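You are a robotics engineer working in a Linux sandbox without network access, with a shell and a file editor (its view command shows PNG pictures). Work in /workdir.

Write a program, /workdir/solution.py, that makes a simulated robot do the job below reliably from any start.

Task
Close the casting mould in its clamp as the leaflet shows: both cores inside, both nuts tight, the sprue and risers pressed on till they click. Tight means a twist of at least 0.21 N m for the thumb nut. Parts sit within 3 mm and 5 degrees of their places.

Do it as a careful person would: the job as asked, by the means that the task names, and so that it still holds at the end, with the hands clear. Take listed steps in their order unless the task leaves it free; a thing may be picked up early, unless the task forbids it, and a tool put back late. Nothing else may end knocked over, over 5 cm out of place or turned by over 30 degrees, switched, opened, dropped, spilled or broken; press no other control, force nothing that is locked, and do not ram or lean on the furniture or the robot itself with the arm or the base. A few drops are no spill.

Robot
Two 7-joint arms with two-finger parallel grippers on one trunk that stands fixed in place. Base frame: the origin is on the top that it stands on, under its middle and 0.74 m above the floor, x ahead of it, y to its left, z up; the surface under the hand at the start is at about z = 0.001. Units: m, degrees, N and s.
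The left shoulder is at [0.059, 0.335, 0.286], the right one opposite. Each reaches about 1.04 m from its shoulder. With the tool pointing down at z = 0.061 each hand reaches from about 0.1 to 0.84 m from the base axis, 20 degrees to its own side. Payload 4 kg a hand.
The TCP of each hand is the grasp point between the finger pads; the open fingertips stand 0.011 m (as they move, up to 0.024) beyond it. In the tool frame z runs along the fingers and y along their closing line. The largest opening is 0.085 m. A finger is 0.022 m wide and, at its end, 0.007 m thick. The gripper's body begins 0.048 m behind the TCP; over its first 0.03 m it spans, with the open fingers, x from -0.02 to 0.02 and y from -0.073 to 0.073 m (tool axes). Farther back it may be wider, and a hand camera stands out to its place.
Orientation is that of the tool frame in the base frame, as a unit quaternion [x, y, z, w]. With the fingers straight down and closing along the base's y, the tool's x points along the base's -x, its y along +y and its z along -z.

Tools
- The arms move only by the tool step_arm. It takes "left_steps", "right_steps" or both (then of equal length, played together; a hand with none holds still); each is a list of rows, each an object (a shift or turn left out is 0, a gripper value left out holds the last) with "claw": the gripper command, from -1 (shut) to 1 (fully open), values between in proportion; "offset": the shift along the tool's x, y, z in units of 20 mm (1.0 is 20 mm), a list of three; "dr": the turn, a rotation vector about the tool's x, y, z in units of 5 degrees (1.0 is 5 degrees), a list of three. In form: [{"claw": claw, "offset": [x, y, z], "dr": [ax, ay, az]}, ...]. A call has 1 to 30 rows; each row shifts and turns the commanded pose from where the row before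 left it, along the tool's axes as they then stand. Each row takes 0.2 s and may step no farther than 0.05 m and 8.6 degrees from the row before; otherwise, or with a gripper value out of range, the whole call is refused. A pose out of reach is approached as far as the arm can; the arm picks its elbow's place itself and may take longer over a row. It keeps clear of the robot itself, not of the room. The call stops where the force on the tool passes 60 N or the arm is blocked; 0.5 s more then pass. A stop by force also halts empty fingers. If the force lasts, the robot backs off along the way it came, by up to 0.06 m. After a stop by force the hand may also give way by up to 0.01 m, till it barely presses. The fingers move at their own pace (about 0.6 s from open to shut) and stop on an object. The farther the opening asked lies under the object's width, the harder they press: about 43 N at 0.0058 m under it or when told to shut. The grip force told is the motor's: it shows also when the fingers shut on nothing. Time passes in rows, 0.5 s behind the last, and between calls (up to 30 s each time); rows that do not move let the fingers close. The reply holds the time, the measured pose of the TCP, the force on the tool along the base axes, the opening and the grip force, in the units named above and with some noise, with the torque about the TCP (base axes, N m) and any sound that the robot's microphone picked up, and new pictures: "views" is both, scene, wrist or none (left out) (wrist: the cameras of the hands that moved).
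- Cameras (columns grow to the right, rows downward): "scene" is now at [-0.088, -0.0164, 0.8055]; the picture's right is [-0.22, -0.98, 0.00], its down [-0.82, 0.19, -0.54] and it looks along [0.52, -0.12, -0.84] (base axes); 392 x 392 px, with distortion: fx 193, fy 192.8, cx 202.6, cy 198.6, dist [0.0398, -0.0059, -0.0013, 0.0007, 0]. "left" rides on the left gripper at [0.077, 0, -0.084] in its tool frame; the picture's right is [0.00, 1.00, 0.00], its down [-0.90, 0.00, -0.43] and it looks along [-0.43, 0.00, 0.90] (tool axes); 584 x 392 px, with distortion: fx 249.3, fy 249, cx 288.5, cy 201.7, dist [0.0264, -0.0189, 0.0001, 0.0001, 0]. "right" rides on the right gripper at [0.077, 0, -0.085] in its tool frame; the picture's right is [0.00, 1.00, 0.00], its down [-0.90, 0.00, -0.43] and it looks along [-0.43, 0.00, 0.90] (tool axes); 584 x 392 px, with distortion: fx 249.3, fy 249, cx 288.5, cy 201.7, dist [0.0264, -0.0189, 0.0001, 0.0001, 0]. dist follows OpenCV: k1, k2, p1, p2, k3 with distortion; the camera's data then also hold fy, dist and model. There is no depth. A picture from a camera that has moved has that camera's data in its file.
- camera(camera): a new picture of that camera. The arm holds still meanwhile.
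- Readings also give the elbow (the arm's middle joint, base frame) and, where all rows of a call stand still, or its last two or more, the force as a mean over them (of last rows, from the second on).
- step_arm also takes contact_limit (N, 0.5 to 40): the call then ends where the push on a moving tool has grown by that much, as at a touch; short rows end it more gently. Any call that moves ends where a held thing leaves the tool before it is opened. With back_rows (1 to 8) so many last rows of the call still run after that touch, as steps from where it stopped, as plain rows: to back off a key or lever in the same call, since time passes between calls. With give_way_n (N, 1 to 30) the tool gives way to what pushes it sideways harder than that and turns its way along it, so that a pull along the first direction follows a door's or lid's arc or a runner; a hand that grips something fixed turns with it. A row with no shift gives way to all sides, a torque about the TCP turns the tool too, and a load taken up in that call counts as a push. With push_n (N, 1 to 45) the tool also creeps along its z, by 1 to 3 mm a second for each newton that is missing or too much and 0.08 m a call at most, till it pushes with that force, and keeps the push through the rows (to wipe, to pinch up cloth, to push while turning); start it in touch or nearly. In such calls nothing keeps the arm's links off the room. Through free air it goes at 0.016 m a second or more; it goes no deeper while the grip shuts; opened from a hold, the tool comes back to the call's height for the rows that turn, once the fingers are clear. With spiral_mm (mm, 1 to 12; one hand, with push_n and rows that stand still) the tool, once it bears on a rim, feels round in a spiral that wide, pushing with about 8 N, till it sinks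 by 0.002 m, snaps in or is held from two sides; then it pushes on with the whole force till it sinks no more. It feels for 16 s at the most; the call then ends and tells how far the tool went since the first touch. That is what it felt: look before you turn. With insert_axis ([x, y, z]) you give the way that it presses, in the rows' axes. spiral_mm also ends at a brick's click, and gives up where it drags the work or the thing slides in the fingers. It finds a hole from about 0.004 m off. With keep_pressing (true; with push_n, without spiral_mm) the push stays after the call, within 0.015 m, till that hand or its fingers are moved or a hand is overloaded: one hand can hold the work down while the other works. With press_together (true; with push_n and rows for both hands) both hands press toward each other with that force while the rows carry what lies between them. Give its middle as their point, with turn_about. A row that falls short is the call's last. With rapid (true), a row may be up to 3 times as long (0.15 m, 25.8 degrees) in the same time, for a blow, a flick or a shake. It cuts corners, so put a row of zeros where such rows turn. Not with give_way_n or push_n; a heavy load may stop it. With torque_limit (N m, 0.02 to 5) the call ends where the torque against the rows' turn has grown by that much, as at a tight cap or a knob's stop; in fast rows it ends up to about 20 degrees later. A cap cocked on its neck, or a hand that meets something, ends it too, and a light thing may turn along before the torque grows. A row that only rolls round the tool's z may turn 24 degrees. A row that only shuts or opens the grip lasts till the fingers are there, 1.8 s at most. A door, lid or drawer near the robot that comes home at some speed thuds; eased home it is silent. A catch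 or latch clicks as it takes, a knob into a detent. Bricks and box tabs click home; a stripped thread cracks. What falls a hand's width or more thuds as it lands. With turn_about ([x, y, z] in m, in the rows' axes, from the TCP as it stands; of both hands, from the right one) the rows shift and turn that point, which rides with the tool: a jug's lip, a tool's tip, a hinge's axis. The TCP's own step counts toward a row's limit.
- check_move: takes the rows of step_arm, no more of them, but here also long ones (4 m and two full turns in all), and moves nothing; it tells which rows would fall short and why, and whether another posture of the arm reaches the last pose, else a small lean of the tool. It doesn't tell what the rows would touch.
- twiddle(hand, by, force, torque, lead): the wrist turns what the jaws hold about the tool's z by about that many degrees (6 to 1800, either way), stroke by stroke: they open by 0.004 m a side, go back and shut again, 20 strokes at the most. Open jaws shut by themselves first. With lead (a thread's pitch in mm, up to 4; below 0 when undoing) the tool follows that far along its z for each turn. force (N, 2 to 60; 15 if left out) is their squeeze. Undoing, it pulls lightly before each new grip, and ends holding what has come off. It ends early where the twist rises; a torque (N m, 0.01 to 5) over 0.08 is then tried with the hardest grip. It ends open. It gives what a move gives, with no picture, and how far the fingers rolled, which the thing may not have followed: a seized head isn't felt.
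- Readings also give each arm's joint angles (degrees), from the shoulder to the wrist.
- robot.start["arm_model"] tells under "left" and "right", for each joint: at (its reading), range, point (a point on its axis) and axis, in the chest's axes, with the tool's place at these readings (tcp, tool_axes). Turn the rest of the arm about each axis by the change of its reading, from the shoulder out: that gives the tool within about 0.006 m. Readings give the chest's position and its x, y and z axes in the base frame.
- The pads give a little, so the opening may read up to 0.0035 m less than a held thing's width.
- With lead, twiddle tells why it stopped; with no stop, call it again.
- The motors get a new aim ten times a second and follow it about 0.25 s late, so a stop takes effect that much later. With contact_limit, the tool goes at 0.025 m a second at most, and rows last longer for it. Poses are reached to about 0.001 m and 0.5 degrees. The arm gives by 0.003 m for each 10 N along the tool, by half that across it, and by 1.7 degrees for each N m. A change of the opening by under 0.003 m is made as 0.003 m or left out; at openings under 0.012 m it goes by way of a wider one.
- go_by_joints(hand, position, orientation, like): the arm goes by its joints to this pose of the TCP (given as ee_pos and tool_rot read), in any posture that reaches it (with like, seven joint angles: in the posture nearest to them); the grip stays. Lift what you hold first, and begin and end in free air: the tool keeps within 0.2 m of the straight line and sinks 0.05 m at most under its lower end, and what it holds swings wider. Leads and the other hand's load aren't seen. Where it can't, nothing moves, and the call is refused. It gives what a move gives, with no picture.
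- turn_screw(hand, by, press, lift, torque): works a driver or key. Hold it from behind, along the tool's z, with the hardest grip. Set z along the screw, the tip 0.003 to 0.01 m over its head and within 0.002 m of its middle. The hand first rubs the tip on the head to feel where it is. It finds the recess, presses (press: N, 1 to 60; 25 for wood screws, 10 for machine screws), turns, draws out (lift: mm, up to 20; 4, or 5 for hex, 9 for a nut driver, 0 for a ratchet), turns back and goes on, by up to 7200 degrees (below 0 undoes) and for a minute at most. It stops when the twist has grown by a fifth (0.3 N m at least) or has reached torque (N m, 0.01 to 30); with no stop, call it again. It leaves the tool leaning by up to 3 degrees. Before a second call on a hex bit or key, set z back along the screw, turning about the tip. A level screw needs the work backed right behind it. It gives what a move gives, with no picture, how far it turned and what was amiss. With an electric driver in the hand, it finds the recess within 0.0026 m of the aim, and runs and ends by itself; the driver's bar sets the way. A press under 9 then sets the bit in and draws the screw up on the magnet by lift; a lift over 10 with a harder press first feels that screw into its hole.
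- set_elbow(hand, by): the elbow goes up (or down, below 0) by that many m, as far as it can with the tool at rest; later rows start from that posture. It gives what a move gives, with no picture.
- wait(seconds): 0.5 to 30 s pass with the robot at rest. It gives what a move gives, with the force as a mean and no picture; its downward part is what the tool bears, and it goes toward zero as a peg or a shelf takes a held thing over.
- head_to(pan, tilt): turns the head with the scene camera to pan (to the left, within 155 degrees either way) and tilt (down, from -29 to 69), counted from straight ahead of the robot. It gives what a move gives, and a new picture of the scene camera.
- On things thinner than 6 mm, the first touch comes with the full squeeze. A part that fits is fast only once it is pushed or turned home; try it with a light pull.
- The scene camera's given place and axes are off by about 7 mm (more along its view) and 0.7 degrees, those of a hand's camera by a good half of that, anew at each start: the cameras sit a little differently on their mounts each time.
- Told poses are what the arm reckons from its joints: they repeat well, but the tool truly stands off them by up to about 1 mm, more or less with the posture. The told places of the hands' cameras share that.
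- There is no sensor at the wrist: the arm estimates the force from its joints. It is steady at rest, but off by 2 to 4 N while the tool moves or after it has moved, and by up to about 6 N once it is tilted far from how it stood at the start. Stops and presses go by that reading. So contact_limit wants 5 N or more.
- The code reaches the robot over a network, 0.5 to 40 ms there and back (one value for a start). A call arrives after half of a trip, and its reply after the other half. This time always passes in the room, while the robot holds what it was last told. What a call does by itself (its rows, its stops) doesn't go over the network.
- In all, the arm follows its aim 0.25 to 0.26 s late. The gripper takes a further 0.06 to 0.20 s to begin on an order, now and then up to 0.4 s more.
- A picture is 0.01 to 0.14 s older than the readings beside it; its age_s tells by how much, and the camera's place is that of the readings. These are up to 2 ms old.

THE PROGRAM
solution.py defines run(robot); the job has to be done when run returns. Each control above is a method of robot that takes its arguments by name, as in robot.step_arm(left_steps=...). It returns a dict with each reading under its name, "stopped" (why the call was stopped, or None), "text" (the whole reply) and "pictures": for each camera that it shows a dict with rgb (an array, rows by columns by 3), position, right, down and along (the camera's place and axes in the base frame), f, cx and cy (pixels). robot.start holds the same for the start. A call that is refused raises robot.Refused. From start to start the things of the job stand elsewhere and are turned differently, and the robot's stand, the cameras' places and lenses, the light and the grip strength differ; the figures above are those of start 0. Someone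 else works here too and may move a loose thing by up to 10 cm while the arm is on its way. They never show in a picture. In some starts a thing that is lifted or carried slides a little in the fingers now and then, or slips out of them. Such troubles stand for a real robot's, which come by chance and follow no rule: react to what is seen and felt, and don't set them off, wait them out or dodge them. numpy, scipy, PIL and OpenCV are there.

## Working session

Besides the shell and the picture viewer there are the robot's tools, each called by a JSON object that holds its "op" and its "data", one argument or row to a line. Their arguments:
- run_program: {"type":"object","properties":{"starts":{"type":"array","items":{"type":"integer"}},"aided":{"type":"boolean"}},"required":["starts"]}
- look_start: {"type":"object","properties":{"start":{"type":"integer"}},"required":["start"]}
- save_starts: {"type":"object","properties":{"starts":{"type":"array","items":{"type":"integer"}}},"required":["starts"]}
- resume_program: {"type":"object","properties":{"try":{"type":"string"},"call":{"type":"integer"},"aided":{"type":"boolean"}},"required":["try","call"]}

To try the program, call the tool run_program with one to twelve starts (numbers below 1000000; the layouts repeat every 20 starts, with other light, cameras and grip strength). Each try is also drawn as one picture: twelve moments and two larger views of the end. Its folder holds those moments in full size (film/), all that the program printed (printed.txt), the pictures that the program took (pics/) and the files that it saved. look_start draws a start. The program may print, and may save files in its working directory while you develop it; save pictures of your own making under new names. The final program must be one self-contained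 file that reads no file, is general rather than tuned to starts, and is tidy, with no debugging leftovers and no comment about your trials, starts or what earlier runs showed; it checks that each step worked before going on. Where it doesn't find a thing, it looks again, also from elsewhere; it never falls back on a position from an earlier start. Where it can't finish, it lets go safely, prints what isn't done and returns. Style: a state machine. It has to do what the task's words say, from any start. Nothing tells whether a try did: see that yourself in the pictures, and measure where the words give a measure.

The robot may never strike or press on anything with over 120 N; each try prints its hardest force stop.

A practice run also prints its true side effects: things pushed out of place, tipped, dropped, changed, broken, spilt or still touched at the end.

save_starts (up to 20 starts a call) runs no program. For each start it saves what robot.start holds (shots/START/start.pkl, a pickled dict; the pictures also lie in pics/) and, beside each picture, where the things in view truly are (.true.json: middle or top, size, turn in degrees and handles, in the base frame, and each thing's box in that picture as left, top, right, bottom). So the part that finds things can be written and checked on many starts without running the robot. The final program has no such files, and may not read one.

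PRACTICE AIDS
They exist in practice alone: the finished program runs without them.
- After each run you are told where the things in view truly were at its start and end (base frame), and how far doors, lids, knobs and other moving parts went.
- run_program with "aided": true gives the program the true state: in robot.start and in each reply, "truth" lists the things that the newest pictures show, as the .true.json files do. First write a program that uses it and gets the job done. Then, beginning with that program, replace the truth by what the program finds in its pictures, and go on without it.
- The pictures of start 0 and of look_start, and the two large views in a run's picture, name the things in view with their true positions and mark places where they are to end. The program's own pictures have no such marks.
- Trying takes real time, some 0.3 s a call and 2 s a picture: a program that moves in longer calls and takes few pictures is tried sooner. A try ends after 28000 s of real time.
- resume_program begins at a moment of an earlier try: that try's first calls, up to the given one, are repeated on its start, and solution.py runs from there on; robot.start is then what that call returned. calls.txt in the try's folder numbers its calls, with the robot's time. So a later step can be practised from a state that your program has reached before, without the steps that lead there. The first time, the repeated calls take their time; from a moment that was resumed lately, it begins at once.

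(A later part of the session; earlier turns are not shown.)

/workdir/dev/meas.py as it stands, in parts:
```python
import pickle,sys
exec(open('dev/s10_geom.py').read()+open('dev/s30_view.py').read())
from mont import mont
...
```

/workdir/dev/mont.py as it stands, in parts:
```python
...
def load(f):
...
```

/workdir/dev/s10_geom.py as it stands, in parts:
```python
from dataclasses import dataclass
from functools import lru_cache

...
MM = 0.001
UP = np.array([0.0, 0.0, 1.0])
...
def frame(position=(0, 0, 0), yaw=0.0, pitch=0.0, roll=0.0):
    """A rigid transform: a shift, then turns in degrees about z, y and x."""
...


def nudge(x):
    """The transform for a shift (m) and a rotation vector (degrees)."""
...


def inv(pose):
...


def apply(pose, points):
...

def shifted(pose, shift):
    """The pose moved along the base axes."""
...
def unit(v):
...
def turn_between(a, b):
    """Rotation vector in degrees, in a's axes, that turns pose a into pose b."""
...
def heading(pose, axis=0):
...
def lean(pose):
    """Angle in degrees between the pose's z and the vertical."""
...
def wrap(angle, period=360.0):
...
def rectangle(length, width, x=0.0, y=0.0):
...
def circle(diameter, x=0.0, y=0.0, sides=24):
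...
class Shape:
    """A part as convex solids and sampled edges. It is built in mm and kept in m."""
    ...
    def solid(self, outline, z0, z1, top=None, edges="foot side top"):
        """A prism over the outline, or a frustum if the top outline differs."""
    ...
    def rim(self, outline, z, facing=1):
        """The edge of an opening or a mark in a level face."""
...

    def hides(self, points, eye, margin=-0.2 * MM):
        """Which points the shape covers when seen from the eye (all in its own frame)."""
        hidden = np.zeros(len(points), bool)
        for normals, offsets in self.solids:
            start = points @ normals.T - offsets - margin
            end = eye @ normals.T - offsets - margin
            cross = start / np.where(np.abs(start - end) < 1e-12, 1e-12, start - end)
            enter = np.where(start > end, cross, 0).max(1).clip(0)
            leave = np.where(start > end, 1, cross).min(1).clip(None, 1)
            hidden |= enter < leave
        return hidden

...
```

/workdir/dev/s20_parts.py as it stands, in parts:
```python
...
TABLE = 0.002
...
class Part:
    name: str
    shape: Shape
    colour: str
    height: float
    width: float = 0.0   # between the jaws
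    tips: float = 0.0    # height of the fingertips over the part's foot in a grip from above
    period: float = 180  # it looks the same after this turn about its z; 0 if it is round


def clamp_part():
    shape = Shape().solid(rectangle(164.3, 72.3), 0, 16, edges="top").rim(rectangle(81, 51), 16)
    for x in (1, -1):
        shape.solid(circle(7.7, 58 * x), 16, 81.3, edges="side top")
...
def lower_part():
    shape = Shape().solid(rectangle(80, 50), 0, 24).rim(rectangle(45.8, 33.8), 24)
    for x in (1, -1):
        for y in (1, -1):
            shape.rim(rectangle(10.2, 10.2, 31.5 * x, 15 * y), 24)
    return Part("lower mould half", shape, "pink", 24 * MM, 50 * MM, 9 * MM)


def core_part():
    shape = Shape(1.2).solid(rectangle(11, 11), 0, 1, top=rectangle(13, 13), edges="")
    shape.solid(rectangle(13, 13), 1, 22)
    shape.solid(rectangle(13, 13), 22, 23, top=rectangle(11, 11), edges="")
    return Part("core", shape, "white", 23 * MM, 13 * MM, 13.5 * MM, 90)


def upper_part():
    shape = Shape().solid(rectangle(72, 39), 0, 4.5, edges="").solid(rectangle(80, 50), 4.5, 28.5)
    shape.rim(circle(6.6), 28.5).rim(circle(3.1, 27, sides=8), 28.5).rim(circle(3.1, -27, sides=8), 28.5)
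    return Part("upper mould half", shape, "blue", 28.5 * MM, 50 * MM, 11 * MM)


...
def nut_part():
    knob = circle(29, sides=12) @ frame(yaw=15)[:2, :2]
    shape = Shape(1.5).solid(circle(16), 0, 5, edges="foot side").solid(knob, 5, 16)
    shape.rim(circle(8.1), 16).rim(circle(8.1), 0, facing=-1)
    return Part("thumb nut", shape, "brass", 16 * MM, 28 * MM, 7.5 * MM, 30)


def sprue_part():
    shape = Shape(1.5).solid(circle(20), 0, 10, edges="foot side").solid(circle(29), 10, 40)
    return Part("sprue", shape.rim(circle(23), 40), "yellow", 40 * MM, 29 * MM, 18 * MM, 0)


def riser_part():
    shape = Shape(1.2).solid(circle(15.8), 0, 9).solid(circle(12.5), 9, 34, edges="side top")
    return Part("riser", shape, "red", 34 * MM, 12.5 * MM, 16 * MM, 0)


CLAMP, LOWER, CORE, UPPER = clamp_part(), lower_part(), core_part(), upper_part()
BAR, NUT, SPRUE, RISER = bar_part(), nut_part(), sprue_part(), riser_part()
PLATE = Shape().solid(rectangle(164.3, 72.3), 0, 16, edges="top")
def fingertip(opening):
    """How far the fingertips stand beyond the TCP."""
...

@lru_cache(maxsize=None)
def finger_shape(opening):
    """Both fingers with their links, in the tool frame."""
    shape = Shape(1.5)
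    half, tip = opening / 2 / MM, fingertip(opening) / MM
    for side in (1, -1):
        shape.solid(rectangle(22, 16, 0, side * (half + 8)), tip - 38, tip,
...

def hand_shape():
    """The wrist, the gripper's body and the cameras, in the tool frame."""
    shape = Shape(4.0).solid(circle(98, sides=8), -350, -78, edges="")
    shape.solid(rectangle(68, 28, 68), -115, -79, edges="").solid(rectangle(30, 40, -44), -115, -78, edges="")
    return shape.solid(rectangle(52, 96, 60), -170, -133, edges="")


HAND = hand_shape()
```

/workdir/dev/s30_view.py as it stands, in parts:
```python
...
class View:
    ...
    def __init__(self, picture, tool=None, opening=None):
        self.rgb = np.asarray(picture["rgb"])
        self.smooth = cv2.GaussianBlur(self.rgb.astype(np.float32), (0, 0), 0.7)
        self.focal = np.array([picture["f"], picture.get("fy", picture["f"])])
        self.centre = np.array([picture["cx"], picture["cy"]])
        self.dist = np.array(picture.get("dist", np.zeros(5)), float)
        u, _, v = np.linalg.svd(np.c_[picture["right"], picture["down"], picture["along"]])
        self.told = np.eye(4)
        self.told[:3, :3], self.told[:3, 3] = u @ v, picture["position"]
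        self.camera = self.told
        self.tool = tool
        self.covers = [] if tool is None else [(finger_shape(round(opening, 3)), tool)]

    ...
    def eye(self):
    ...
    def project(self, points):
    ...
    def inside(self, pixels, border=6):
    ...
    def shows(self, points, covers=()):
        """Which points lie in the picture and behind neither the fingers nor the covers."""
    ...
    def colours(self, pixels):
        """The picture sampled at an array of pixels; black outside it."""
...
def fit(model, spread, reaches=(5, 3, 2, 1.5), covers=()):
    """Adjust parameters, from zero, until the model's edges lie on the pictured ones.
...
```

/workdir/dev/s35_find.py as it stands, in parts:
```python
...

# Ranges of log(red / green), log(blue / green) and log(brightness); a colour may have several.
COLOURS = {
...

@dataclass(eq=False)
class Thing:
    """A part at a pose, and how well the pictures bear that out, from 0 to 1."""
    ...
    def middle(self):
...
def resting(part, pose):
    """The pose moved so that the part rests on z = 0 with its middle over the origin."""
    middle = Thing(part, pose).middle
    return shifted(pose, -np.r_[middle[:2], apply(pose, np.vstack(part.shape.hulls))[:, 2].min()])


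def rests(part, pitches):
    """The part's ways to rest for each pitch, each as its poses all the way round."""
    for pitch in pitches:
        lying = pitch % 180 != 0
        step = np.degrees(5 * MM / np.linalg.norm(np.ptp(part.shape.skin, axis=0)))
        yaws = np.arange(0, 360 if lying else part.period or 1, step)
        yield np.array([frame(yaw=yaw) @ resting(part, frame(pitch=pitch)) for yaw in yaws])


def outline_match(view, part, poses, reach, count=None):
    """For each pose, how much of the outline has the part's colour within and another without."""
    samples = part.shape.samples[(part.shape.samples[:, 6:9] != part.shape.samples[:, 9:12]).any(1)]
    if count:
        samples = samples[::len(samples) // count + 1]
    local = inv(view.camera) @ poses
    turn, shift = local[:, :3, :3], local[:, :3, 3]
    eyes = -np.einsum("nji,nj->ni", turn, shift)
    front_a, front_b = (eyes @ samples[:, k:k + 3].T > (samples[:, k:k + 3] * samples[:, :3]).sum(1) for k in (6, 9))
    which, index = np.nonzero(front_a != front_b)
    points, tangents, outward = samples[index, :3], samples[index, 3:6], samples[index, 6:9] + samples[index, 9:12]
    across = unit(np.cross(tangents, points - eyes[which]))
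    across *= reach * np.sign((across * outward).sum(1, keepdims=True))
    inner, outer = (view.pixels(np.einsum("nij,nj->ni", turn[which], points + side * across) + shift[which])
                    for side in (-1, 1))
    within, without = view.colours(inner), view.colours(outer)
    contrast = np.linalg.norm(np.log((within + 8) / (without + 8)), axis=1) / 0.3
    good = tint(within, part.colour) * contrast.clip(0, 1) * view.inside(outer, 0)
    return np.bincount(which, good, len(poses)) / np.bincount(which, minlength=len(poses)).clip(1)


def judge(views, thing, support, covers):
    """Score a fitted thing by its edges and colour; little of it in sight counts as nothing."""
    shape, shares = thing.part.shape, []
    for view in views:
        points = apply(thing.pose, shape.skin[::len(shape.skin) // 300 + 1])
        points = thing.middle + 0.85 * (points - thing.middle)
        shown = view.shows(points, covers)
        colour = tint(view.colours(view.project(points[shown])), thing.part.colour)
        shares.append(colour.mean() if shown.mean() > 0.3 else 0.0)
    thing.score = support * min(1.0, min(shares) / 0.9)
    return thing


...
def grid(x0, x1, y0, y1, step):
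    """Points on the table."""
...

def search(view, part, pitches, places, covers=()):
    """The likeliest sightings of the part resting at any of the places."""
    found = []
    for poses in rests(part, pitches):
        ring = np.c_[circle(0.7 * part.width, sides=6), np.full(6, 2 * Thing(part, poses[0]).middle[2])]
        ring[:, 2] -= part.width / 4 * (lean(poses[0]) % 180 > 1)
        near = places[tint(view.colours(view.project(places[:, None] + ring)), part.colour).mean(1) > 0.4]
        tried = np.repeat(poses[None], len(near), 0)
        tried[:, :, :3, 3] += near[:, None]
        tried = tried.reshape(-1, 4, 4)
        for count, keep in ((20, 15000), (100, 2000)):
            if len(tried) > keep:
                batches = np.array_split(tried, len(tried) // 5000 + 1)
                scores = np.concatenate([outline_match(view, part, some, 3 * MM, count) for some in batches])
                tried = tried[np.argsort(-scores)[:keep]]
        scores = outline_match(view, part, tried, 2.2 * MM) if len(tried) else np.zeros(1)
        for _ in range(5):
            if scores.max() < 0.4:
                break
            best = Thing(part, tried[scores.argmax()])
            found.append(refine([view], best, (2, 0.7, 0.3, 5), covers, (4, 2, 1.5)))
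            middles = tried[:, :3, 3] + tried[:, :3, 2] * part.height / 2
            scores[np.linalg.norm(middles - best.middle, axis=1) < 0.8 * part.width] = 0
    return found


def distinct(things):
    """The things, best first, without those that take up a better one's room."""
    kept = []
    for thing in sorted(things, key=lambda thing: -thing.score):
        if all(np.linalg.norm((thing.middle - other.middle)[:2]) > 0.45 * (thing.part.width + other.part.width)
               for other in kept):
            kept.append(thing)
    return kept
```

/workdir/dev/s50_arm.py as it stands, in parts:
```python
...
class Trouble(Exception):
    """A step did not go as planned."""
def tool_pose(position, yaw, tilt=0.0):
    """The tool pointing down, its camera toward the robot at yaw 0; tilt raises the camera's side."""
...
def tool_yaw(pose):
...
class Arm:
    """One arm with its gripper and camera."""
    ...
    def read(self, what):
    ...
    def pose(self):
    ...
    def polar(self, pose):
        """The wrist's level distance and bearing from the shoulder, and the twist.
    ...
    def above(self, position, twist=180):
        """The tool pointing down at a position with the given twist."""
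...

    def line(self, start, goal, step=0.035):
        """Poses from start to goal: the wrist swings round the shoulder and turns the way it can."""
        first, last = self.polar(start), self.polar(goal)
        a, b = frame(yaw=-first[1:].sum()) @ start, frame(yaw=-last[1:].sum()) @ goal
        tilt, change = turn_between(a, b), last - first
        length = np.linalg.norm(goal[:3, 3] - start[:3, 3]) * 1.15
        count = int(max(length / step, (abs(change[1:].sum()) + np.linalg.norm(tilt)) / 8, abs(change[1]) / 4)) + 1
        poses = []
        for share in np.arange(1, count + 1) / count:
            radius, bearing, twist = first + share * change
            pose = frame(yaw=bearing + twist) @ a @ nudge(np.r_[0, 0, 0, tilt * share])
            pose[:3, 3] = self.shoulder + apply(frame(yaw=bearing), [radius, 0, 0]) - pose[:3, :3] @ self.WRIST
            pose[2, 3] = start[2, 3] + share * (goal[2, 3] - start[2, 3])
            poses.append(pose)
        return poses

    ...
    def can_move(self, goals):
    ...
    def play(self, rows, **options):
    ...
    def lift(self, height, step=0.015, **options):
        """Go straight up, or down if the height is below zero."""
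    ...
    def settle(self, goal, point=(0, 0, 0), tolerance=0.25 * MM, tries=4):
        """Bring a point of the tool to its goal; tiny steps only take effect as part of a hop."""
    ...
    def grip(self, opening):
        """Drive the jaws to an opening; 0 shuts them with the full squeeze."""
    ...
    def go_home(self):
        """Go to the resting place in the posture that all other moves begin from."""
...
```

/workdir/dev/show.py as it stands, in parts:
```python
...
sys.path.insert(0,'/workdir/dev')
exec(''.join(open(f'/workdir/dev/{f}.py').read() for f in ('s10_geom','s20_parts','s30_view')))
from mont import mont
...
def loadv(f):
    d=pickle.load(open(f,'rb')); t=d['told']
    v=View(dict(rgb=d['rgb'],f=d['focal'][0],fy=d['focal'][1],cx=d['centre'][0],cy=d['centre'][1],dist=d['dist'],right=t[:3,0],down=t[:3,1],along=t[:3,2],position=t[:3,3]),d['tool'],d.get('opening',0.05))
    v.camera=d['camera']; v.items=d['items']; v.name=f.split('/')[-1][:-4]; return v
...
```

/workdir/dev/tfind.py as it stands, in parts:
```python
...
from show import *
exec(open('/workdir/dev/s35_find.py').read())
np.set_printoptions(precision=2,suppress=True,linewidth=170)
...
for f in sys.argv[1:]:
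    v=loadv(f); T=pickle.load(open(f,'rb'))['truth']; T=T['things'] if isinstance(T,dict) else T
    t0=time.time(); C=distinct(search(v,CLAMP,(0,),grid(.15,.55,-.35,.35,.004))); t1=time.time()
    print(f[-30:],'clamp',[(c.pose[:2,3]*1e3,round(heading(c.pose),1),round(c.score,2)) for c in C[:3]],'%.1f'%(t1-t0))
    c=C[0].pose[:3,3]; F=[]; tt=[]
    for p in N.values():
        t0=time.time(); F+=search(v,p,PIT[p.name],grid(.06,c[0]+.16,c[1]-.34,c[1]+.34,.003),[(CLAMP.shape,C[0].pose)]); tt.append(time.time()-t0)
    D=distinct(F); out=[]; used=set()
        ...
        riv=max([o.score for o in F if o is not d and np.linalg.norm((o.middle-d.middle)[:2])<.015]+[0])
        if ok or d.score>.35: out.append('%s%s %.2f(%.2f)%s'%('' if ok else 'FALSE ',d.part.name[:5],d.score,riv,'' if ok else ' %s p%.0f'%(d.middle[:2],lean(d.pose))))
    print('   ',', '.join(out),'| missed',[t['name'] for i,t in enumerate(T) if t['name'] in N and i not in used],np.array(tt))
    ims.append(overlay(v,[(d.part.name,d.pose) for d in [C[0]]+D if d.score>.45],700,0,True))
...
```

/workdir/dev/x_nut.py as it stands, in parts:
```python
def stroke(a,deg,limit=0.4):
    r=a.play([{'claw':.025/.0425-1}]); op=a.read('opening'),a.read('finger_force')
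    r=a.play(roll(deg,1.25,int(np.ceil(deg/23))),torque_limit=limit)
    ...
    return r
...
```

View /workdir/a.png

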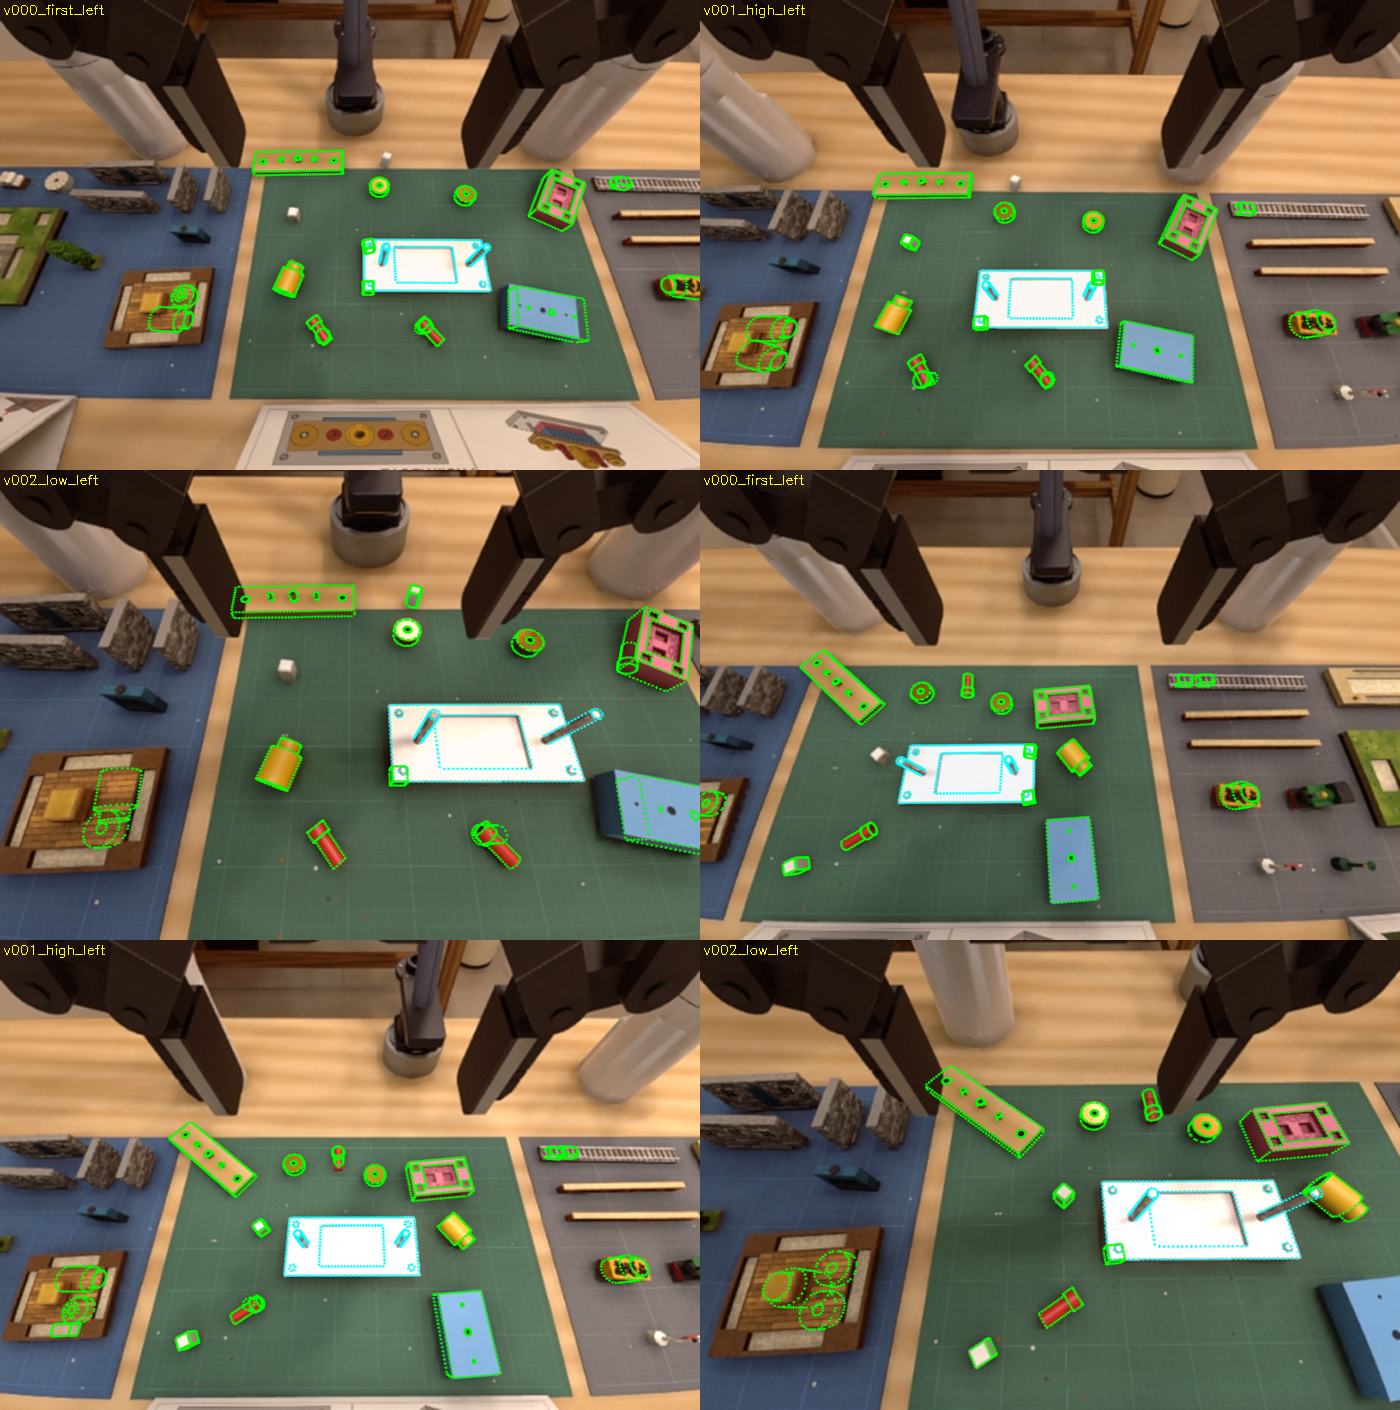

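```bash
cd /workdir/dev; python3 - <<'E'
s=open('s35_find.py').read()
a=s.index("# Ranges of log"); b=s.index("@dataclass(eq=False)")
s=s[:a]+'''# Ranges of log(red / green) and log(blue / green), and the least log(brightness) of a lit face.
COLOURS = {
    "green": [((-0.45, -0.14), (-0.33, -0.05), 3.0)],
    "white": [((-0.08, 0.24), (-0.30, 0.12), 5.05)],
    "blue": [((-0.60, -0.06), (0.06, 0.55), 4.8)],
    "pink": [((0.25, 1.30), (-0.08, 0.35), 4.0)],
    "red": [((0.50, 2.50), (-0.60, 0.00), 3.5)],
    "tan": [((0.12, 0.50), (-0.90, -0.25), 4.3)],
    "yellow": [((0.05, 0.70), (-3.00, -0.55), 3.5)],
    "brass": [((0.05, 0.70), (-3.00, -0.50), 3.5), ((-0.05, 0.15), (-1.00, -0.12), 5.25)],
}


def tint(colours, name, lit=False):
    """How well each colour goes by the name, from 0 to 1; unless lit, it may lie in shade."""
    red, green, blue = np.moveaxis(np.log(colours + 8), -1, 0)
    best = 0
    for reds, blues, brightness in COLOURS[name]:
        dark = (brightness - (0 if lit else 1.1) - (red + green + blue) / 3) / 0.3
        off = [np.maximum(low - ratio, ratio - high) / 0.08
               for ratio, (low, high) in ((red - green, reds), (blue - green, blues))]
        best = np.maximum(best, (1 - np.maximum(dark, np.maximum(*off))).clip(0, 1))
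    return best


'''+s[b:]
s=s.replace('''    good = tint(within, part.colour) * contrast.clip(0, 1) * view.inside(outer, 0)
    return np.bincount(which, good, len(poses)) / np.bincount(which, minlength=len(poses)).clip(1)
''','''    good = tint(within, part.colour) * contrast.clip(0, 1) * (1 - 0.4 * tint(without, part.colour, lit=True))
    shown = view.inside(outer, 0)
    if covers is not None:
        shown &= view.shows(apply(poses[0], points + across), covers)
    counted = np.maximum(np.bincount(which, shown, len(poses)), 0.5 * np.bincount(which, minlength=len(poses)))
    return np.bincount(which, good * shown, len(poses)) / counted.clip(1)
''').replace("reach, count=None):","reach, count=None, covers=None):")
s=s.replace('''    samples = part.shape.samples[(part.shape.samples[:, 6:9] != part.shape.samples[:, 9:12]).any(1)]
''','''    samples = part.shape.samples[(part.shape.samples[:, 6:9] != part.shape.samples[:, 9:12]).any(1)]
''')
s=s.replace('''    points, tangents, outward = samples[index, :3], samples[index, 3:6], samples[index, 6:9] + samples[index, 9:12]
    across = unit(np.cross(tangents, points - eyes[which]))
    across *= reach * np.sign((across * outward).sum(1, keepdims=True))
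''','''    points, tangents, outward = samples[index, :3], samples[index, 3:6], samples[index, 6:9] + samples[index, 9:12]
    across = unit(np.cross(tangents, points - eyes[which]))
    across *= reach * np.sign((across * outward).sum(1, keepdims=True))
''')
s=s.replace('''        shown &= view.shows(apply(poses[0], points + across), covers)
''','''        shown &= view.shows(apply(poses[0], points + across), [*covers, (part.shape, poses[0])])
''')
s=s.replace('''        shares.append(colour.mean() if shown.mean() > 0.3 else 0.0)
    thing.score = support * min(1.0, min(shares) / 0.9)
''','''        outline = outline_match(view, thing.part, thing.pose[None], 2 * MM, covers=covers)[0]
        shares.append(min(1, colour.mean() / 0.9) * outline if shown.mean() > 0.3 else 0.0)
    thing.score = float(support * min(shares))
''')
s=s.replace("ring)), part.colour).mean(1) > 0.4]","ring)), part.colour, lit=True).mean(1) > 0.4]")
s=s.replace("if scores.max() < 0.4:","if scores.max() < 0.3:")
s=s.replace('''        if all(np.linalg.norm((thing.middle - other.middle)[:2]) > 0.45 * (thing.part.width + other.part.width)
               for other in kept):
''','''        if all(np.linalg.norm((thing.middle - other.middle)[:2]) > (thing.part.girth + other.part.girth) / 2
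               for other in kept):
''')
open('s35_find.py','w').write(s)
s=open('s20_parts.py').read()
s=s.replace('''after this turn about its z; 0 if it is round
''','''after this turn about its z; 0 if it is round

    @property
    def girth(self):
        return max(self.width, 0.6 * self.height)
''')
open('s20_parts.py','w').write(s)
s=open('tfind.py').read()
s=s.replace("v=loadv(f); T=pickle.load(open(f,'rb'))['truth']; T=T['things'] if isinstance(T,dict) else T","v=loadv(f); T=pickle.load(open(f,'rb'))['truth']; T=T['things'] if isinstance(T,dict) else T")
s=s.replace("round(c.score,2)) for c in C[:3]]","round(c.score,2)) for c in C[:2]]").replace("if ok or d.score>.35","if ok or d.score>.4").replace(",np.array(tt))",",'%.1f'%sum(tt))").replace("'FALSE '","'F:'")
open('tfind.py','w').write(s)
E
python3 tfind.py ../runs/013_start*/v00[0-3]*.pkl
```

```text
013_start1/v000_first_left.pkl clamp [(array([286.08,  93.63]), 89.7, 0.67), (array([486.18, 298.54]), 47.7, 0.19)] 1.0
    thumb 0.91(0.62), upper 0.90(0.00), riser 0.89(0.76), riser 0.82(0.51), F:core 0.77(0.66) [ 0.38 -0.24] p90, core 0.75(0.32), lower 0.73(0.00), thumb 0.72(0.40), F:core 0.62(0.61) [0.15 0.4 ] p90, sprue 0.59(0.41), F:core 0.59(0.00) [0.16 0.43] p0, F:sprue 0.56(0.55) [0.32 0.43] p90, F:core 0.47(0.00) [ 0.15 -0.23] p90, clamp 0.44(0.00), F:core 0.40(0.00) [ 0.18 -0.22] p0 | missed ['window core'] 6.7
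/013_start1/v001_high_left.pkl clamp [(array([285.74,  92.12]), 89.9, 0.56), (array([474.17, 121.97]), 53.1, 0.03)] 0.7
    thumb 0.97(0.63), riser 0.90(0.35), riser 0.89(0.68), upper 0.84(0.00), sprue 0.78(0.36), lower 0.78(0.00), F:core 0.77(0.74) [ 0.38 -0.24] p0, core 0.74(0.71), thumb 0.70(0.44), F:core 0.62(0.00) [ 0.18 -0.23] p0, F:core 0.58(0.55) [0.16 0.39] p90, F:thumb 0.51(0.51) [0.32 0.42] p90, clamp 0.51(0.00), F:core 0.44(0.15) [ 0.3  -0.25] p90 | missed ['window core'] 6.8
s/013_start1/v002_low_left.pkl clamp [(array([286.78,  93.54]), 89.8, 0.7)] 0.6
    upper 0.98(0.00), riser 0.98(0.41), thumb 0.96(0.50), core 0.91(0.36), riser 0.90(0.31), lower 0.84(0.00), F:core 0.76(0.70) [ 0.38 -0.24] p90, sprue 0.76(0.34), thumb 0.68(0.52), core 0.57(0.00), F:sprue 0.50(0.27) [ 0.33 -0.23] p90, F:core 0.44(0.00) [0.32 0.02] p0, F:core 0.43(0.35) [ 0.16 -0.23] p90, clamp 0.38(0.00) | missed [] 6.8
013_start1/v003_high_right.pkl clamp [(array([289.16,  94.17]), 90.0, 0.65), (array([473.96, 129.69]), 123.1, 0.04)] 0.8
    thumb 0.95(0.64), riser 0.94(0.33), riser 0.88(0.57), upper 0.87(0.00), sprue 0.81(0.39), lower 0.80(0.00), core 0.78(0.32), F:core 0.77(0.00) [0.15 0.43] p90, F:core 0.75(0.74) [ 0.38 -0.24] p90, thumb 0.75(0.51), F:core 0.63(0.54) [0.15 0.39] p90, F:core 0.57(0.57) [0.15 0.41] p90, F:thumb 0.56(0.50) [0.32 0.42] p0, F:core 0.49(0.00) [ 0.19 -0.22] p0, clamp 0.45(0.00), F:thumb 0.41(0.39) [ 0.36 -0.22] p0 | missed ['window core'] 8.0
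13_start14/v000_first_left.pkl clamp [(array([ 340.35, -106.14]), 90.6, 0.66), (array([225.35, 321.88]), 96.2, 0.21)] 0.9
    upper 1.00(0.00), thumb 0.95(0.63), core 0.90(0.68), riser 0.89(0.32), thumb 0.83(0.58), core 0.82(0.59), riser 0.81(0.36), sprue 0.73(0.36), clamp 0.69(0.00), F:core 0.68(0.00) [ 0.36 -0.45] p90, lower 0.62(0.00), F:core 0.60(0.00) [ 0.37 -0.03] p0, F:core 0.58(0.45) [0.2  0.21] p90, F:core 0.55(0.00) [0.21 0.2 ] p0, F:sprue 0.50(0.41) [ 0.39 -0.42] p90, F:sprue 0.47(0.47) [0.37 0.23] p180, F:core 0.45(0.45) [0.21 0.23] p0 | missed [] 8.7
013_start14/v001_high_left.pkl clamp [(array([ 339.93, -105.81]), 90.3, 0.53), (array([231.11, 343.64]), 89.3, 0.32)] 1.1
    thumb 0.96(0.65), core 0.96(0.60), upper 0.93(0.00), core 0.91(0.62), thumb 0.90(0.56), riser 0.86(0.48), sprue 0.76(0.27), riser 0.76(0.48), F:core 0.74(0.66) [ 0.43 -0.43] p0, clamp 0.71(0.00), lower 0.67(0.00), F:core 0.57(0.15) [ 0.36 -0.44] p90, F:sprue 0.56(0.49) [0.37 0.23] p180, F:core 0.56(0.49) [0.21 0.18] p0 | missed [] 8.8
/013_start14/v002_low_left.pkl clamp [(array([ 339.1, -105.3]), 90.2, 0.68)] 0.8
    upper 0.99(0.00), core 0.98(0.63), riser 0.94(0.40), thumb 0.93(0.58), core 0.92(0.23), thumb 0.85(0.32), sprue 0.83(0.31), F:core 0.79(0.67) [ 0.43 -0.44] p90, lower 0.72(0.00), clamp 0.64(0.00), F:core 0.48(0.43) [ 0.37 -0.18] p0, F:thumb 0.43(0.35) [ 0.41 -0.42] p0, riser 0.42(0.17) | missed [] 7.5
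13_start14/v003_high_right.pkl clamp [(array([ 340.19, -102.25]), 89.7, 0.46), (array([284.27, 222.83]), 136.9, 0.13)] 0.8
    core 0.99(0.56), thumb 0.96(0.63), core 0.89(0.50), riser 0.87(0.47), upper 0.85(0.00), thumb 0.81(0.50), sprue 0.75(0.39), F:core 0.73(0.72) [ 0.43 -0.43] p0, F:riser 0.70(0.57) [ 0.21 -0.12] p180, clamp 0.68(0.00), F:core 0.68(0.59) [0.2 0.2] p0, F:core 0.65(0.00) [0.21 0.23] p0, lower 0.64(0.00), F:sprue 0.53(0.50) [0.37 0.24] p180 | missed ['vent riser'] 7.1
013_start6/v000_first_left.pkl clamp [(array([ 336.98, -105.95]), 90.4, 0.67), (array([221.29, 322.38]), 96.5, 0.19)] 0.7
    thumb 0.94(0.63), riser 0.90(0.79), thumb 0.89(0.55), clamp 0.87(0.00), upper 0.87(0.00), core 0.85(0.30), sprue 0.85(0.38), core 0.82(0.36), riser 0.81(0.21), lower 0.75(0.00), F:core 0.64(0.48) [0.2  0.21] p90, F:core 0.61(0.48) [0.2  0.23] p90, F:core 0.60(0.00) [ 0.35 -0.45] p90, F:sprue 0.49(0.46) [0.36 0.23] p180, F:thumb 0.45(0.40) [ 0.41 -0.42] p90, F:sprue 0.43(0.24) [ 0.38 -0.43] p90 | missed [] 6.5
/013_start6/v001_high_left.pkl clamp [(array([ 336.36, -105.71]), 90.5, 0.64), (array([233.3 , 333.26]), 81.5, 0.24)] 0.7
    core 0.99(0.28), thumb 0.98(0.61), thumb 0.97(0.64), riser 0.90(0.55), upper 0.89(0.00), clamp 0.88(0.00), lower 0.87(0.00), sprue 0.82(0.34), core 0.80(0.45), riser 0.80(0.25), F:core 0.74(0.73) [ 0.43 -0.44] p90, F:core 0.55(0.53) [0.2  0.19] p0, F:thumb 0.53(0.47) [0.36 0.22] p0, F:core 0.45(0.18) [ 0.35 -0.44] p90 | missed [] 7.0
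s/013_start6/v002_low_left.pkl clamp [(array([ 335.53, -106.45]), 90.4, 0.69), (array([321.6 ,  -0.46]), 106.6, 0.09)] 0.6
    lower 0.94(0.00), core 0.87(0.33), riser 0.85(0.35), thumb 0.84(0.55), sprue 0.84(0.29), thumb 0.84(0.48), clamp 0.78(0.00), core 0.77(0.38), F:core 0.76(0.70) [ 0.43 -0.44] p90, riser 0.71(0.14), F:core 0.44(0.00) [ 0.37 -0.18] p90 | missed ['upper mould half'] 6.1
013_start6/v003_high_right.pkl clamp [(array([ 340.11, -101.66]), 90.3, 0.63), (array([240.9 , 306.32]), 83.6, 0.34)] 0.9
    thumb 0.98(0.62), upper 0.95(0.00), riser 0.92(0.55), core 0.91(0.00), thumb 0.89(0.59), sprue 0.88(0.34), lower 0.87(0.00), clamp 0.86(0.00), riser 0.78(0.30), F:core 0.77(0.74) [ 0.43 -0.43] p90, F:core 0.63(0.77) [ 0.43 -0.44] p0, F:core 0.59(0.00) [0.21 0.24] p90, F:core 0.58(0.54) [0.2 0.2] p90, F:core 0.54(0.58) [0.21 0.19] p0, F:sprue 0.52(0.52) [0.37 0.23] p180, F:core 0.48(0.17) [ 0.36 -0.44] p90, core 0.48(0.25) | missed [] 8.2
```

```bash
cd /workdir/dev; python3 - <<'E'
s=open('s10_geom.py').read()
s=s.replace("from dataclasses import dataclass\n","from copy import copy\nfrom dataclasses import dataclass, replace\n")
s=s.replace('''    def hides(self''','''    def narrowed(self, factor):
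        """The shape as it looks when squeezed along its y."""
        shape = copy(self)
        shape.samples = self.samples * np.r_[1, factor, np.ones(11)]
        shape.solids = [(normals / [1, factor, 1], offsets) for normals, offsets in self.solids]
        return shape

    def hides(self''')
open('s10_geom.py','w').write(s)
s=open('s20_parts.py').read()
s=s.replace("@dataclass\nclass Part:","@dataclass(eq=False)\nclass Part:")
s=s.replace('''0 if it is round

''','''0 if it is round
    pitches: tuple = (0,)  # the ways it may rest: upright, on its side, upside down
    soft: bool = False

''')
s=s.replace('24 * MM, 50 * MM, 9 * MM)','24 * MM, 50 * MM, 9 * MM, soft=True)').replace('28.5 * MM, 50 * MM, 11 * MM)','28.5 * MM, 50 * MM, 11 * MM, soft=True)')
s=s.replace('13.5 * MM, 90)','13.5 * MM, 90, (0, 90))').replace('7.5 * MM, 30)','7.5 * MM, 30, (0, 90, 180))').replace('18 * MM, 0)','18 * MM, 0, (0, 90, 180))').replace('12.5 * MM, 16 * MM, 0)','12.5 * MM, 18.5 * MM, 0, (0, 93.8, 180))')
s=s.replace('''        return max(self.width, 0.6 * self.height)
''','''        return max(self.width, 0.6 * self.height)

    @property
    def symmetries(self):
        return [frame(yaw=yaw) for yaw in np.arange(0, 360, self.period or 15)]
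''')
s=s.replace('''@lru_cache(maxsize=None)
def finger_shape(opening):
    """Both fingers with their links, in the tool frame."""
    shape = Shape(1.5)
    half, tip = opening / 2 / MM, fingertip(opening) / MM
''','''@lru_cache(maxsize=None)
def finger_shape(opening_mm):
    """Both fingers with their links, in the tool frame."""
    shape = Shape(1.5)
    half, tip = opening_mm / 2, fingertip(opening_mm * MM) / MM
''')
s=s.replace('''def hand_shape():''','''def fingers(opening):
    return finger_shape(round(opening / MM))


def hand_shape():''')
open('s20_parts.py','w').write(s)
s=open('s30_view.py').read()
s=s.replace("finger_shape(round(opening, 3))","fingers(opening)")
open('s30_view.py','w').write(s)
s=open('s35_find.py').read()
s=s.replace('''def rests(part, pitches):
    """The part's ways to rest for each pitch, each as its poses all the way round."""
    for pitch in pitches:''','''def rests(part):
    """The part's ways to rest, each as its poses all the way round."""
    for pitch in part.pitches:''').replace("def search(view, part, pitches, places, covers=()):","def search(view, part, places, covers=()):").replace("rests(part, pitches):","rests(part):")
s=s.replace('''    @property
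    def upright(self):
        return lean(self.pose) < 30
''','''    @property
    def upright(self):
        return lean(self.pose) < 45

    @property
    def lying(self):
        return 45 <= lean(self.pose) < 135

    @property
    def corners(self):
        return apply(self.pose, np.vstack(self.part.shape.hulls))


def bodies(things, but=None):
    return [(thing.part.shape, thing.pose) for thing in things if thing is not but]
''').replace('''    middle = Thing(part, pose).middle
    return shifted(pose, -np.r_[middle[:2], apply(pose, np.vstack(part.shape.hulls))[:, 2].min()])''','''    thing = Thing(part, pose)
    return shifted(pose, -np.r_[thing.middle[:2], thing.corners[:, 2].min()])''')
s+='''

def find_held(view, part, held, covers):
    """The pose in the tool frame of a held part, which may have slid between the pads, and its score."""
    pivot = frame([0, 0, fingertip(part.width) - 8 * MM])

    def fitted(start, spread, reaches):
        def pose(x):
            return view.tool @ pivot @ nudge(x) @ inv(pivot) @ start

        x, support = fit(lambda x: [(view, part.shape, pose(x), view.camera)], spread, reaches, covers)
        return judge([view], Thing(part, pose(x)), support, covers)

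    best = fitted(held, [1.0 * MM, 0.5 * MM, 0.5 * MM, 0.4, 1.2, 0.5], (3, 2, 1.5))
    shifts, turns = np.arange(-10, 15, 2) * MM, np.arange(-24, 25, 3)
    slides = np.array([pivot @ nudge([x, 0, z, 0, turn, 0]) @ inv(pivot) @ held
                       for x in shifts[:-2] for z in shifts for turn in turns])
    scores = outline_match(view, part, view.tool @ slides, 1.5 * MM)
    for index in np.argsort(-scores)[:3]:
        slid = fitted(slides[index], [2 * MM, 0.5 * MM, 2 * MM, 0.4, 4, 0.5], (4, 2, 1.5))
        if slid.score > best.score + 0.08:
            best = slid
    return inv(view.tool) @ best.pose, best.score


def find_mat(view, centre):
    """The edges (near, far, right, left) of the green mat round the centre, in the centre's frame."""
    step = 4 * MM
    points = grid(-0.3, 0.3, -0.4, 0.4, step)
    green = tint(view.colours(view.project(apply(centre, points * [1, 1, 0]))), "green") > 0.6
    patch = cv2.morphologyEx(green.reshape(len(np.unique(points[:, 0])), -1).astype(np.uint8),
                             cv2.MORPH_OPEN, np.ones((3, 3), np.uint8))
    labels = cv2.connectedComponents(patch)[1].ravel()
    around = labels[(np.linalg.norm(points[:, :2], axis=1) < 0.11) & (labels > 0)]
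    if not len(around):
        return None
    inside = points[labels == np.bincount(around).argmax()]
    return np.percentile(inside[:, :2], [0.5, 99.5], axis=0).T.ravel() + np.array([-1, 1, -1, 1]) * step / 2
'''
open('s35_find.py','w').write(s)
s=open('tfind.py').read()
s=s.replace("CLAMP,(0,),","CLAMP,").replace("PIT[p.name],","")
open('tfind.py','w').write(s)
E
cat > s40_terrain.py <<'E'


# ---------------------------------------------------------------- room to move

class Terrain:
    """How high things stand on the table, in cells of a millimetre."""

    ORIGIN, SIZE = np.array([-0.1, -0.7]), np.array([850, 1400])

    def __init__(self, shapes):
        self.maps = {0: np.full(self.SIZE, TABLE, np.float32)}
        hulls = [apply(pose, hull) for shape, pose in shapes for hull in shape.hulls]
        for hull in sorted(hulls, key=lambda points: points[:, 2].max()):
            corners = np.round((hull[:, :2] - self.ORIGIN) / MM)[:, ::-1].astype(np.int32)
            cv2.fillConvexPoly(self.maps[0], cv2.convexHull(corners), float(hull[:, 2].max()))

    def cells(self, points):
        return tuple(np.round((points[:, :2] - self.ORIGIN) / MM).astype(int).clip(0, self.SIZE - 1).T)

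    def heights(self, points, margin=0):
        """The height of all that lies within margin mm beside each point."""
        if margin not in self.maps:
            disc = cv2.getStructuringElement(cv2.MORPH_ELLIPSE, (2 * margin + 1,) * 2)
            self.maps[margin] = cv2.dilate(self.maps[0], disc)
        return self.maps[margin][self.cells(points)]

    def headroom(self, points, margin):
        return float((points[:, 2] - self.heights(points, margin)).min())

    def space(self, points):
        """How far each point is from anything that stands on the table."""
        bare = (self.maps[0] < TABLE + MM).astype(np.uint8)
        return cv2.distanceTransform(bare, cv2.DIST_L2, 5)[self.cells(points)] * MM

    def tightness(self, tool, opening):
        """A cost for the lack of room round the hand; infinite if it would touch."""
        if self.headroom(apply(tool, HAND.skin), 8) < 8 * MM:
            return np.inf
        points = apply(tool, fingers(opening).skin)
        if self.headroom(points, 1) < 0.4 * MM:
            return np.inf
        return next(cost for margin, cost in ((8, 0), (4, 15), (2, 50), (1, 150))
                    if self.headroom(points, margin) >= 0.4 * MM)


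def block(x0, x1, y0, y1, height):
    """A box on the table, in m."""
    outline = rectangle(x1 - x0, y1 - y0, (x0 + x1) / 2, (y0 + y1) / 2) / MM
    return Shape(1000).solid(outline, 0, height / MM, edges="")
E
cat > s60_plan.py <<'E'


# ---------------------------------------------------------------- planning

@dataclass
class Move:
    """One way to take a thing and put it somewhere."""
    arm: Arm
    grasp: np.ndarray   # the tool in the part's frame
    opening: float      # of the jaws before they close
    cost: float
    goal: np.ndarray = None
    into_seat: bool = False


def top_grasps(thing):
    """Grasps from above, each with a cost for being off centre or shallow."""
    part, heights = thing.part, thing.corners[:, 2]
    tips = part.tips if thing.upright else max(2 * MM, np.ptp(heights) - 22 * MM)
    point = np.r_[thing.middle[:2], heights.min() + tips + fingertip(part.width)]
    aside = 16 * MM if part.period == 180 else 3 * MM
    changes = [([0, 0, 0], 0), ([aside, 0, 0], 20), ([-aside, 0, 0], 20), ([0, 0, -3.5 * MM], 45)]
    turns = np.arange(0, 360, 180 if thing.lying else part.period or 15)
    return [(inv(thing.pose) @ tool_pose(point, tool_yaw(thing.pose) + turn) @ frame(shift), cost)
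            for turn in turns for shift, cost in changes]


def leaning_grasp(thing, tilt):
    """A grasp, leaning toward the end that is to come up, for turning the thing by a right angle."""
    yaw = tool_yaw(thing.pose)
    ahead = frame(yaw=yaw)[:3, 0]
    reach = thing.corners @ ahead
    tips = thing.middle + ahead * (reach.min() + max(0.55 * np.ptp(reach), 11 * MM) - thing.middle @ ahead)
    tips[2] = thing.corners[:, 2].min() + 2.2 * MM + 11 * MM * np.sin(np.radians(tilt))
    return inv(thing.pose) @ tool_pose(tips, yaw, tilt) @ frame([0, 0, -fingertip(thing.part.width)])


class Bench:
    """What is known of the table: the mat, the parts that are built up and the loose ones."""

    def __init__(self, arms, clamp, edges):
        self.arms = arms
        self.centre = Bench.square(clamp)
        self.near, self.far, self.right, self.left = edges
        self.built = [Thing(CLAMP, clamp)]
        self.loose = []
        self.update()

    @staticmethod
    def square(clamp):
        """A frame at the clamp whose x points away from the robot."""
        return frame(clamp[:3, 3], wrap(heading(clamp), 90))

    def update(self, but=None):
        """Map the room that the hands have, leaving out the thing that is to be taken."""
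        leaflet = [block(self.far + 0.006 * k, self.far + 0.2, -1, 1, 0.017 * (k + 1)) for k in range(16)]
        other_kits = [block(self.near, self.far, self.left + 0.02, 1, 0.08),
                      block(self.near, self.far, -1, self.right - 0.02, 0.08)]
        column = Shape(1000).solid(circle(110), 0, 300, edges="")
        shapes = bodies(self.built + self.loose, but) + [(shape, self.centre) for shape in leaflet]
        shapes += [(column, frame(foot * [1, 1, 0])) for foot in (0 * UP, *(arm.shoulder for arm in self.arms))]
        self.known = Terrain(shapes)
        self.wary = Terrain(shapes + [(shape, self.centre) for shape in other_kits])

    def beyond_mat(self, points):
        """How far the points go over the mat's sides, toward the other kits."""
        y = apply(inv(self.centre), np.atleast_2d(points))[:, 1]
        return max(0.0, y.max() - self.left, self.right - y.min())

    def places(self, points):
        """The points raised onto whatever is built up there."""
        return np.c_[points[:, :2], Terrain(bodies(self.built)).heights(points)]

    def area(self, margin, step):
        """Points on the mat and so far round it, but not on the leaflet."""
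        points = grid(self.near - margin, min(self.far, self.far + margin), self.right - margin, self.left + margin, step)
        return apply(self.centre, points * [1, 1, 0])

    def route(self, arm, start, goal, opening, load=None):
        """The lowest clear way from start to goal: up, across and down."""
        points = np.vstack([fingers(opening).skin, HAND.skin] + ([] if load is None else [load]))
        level = 0.0
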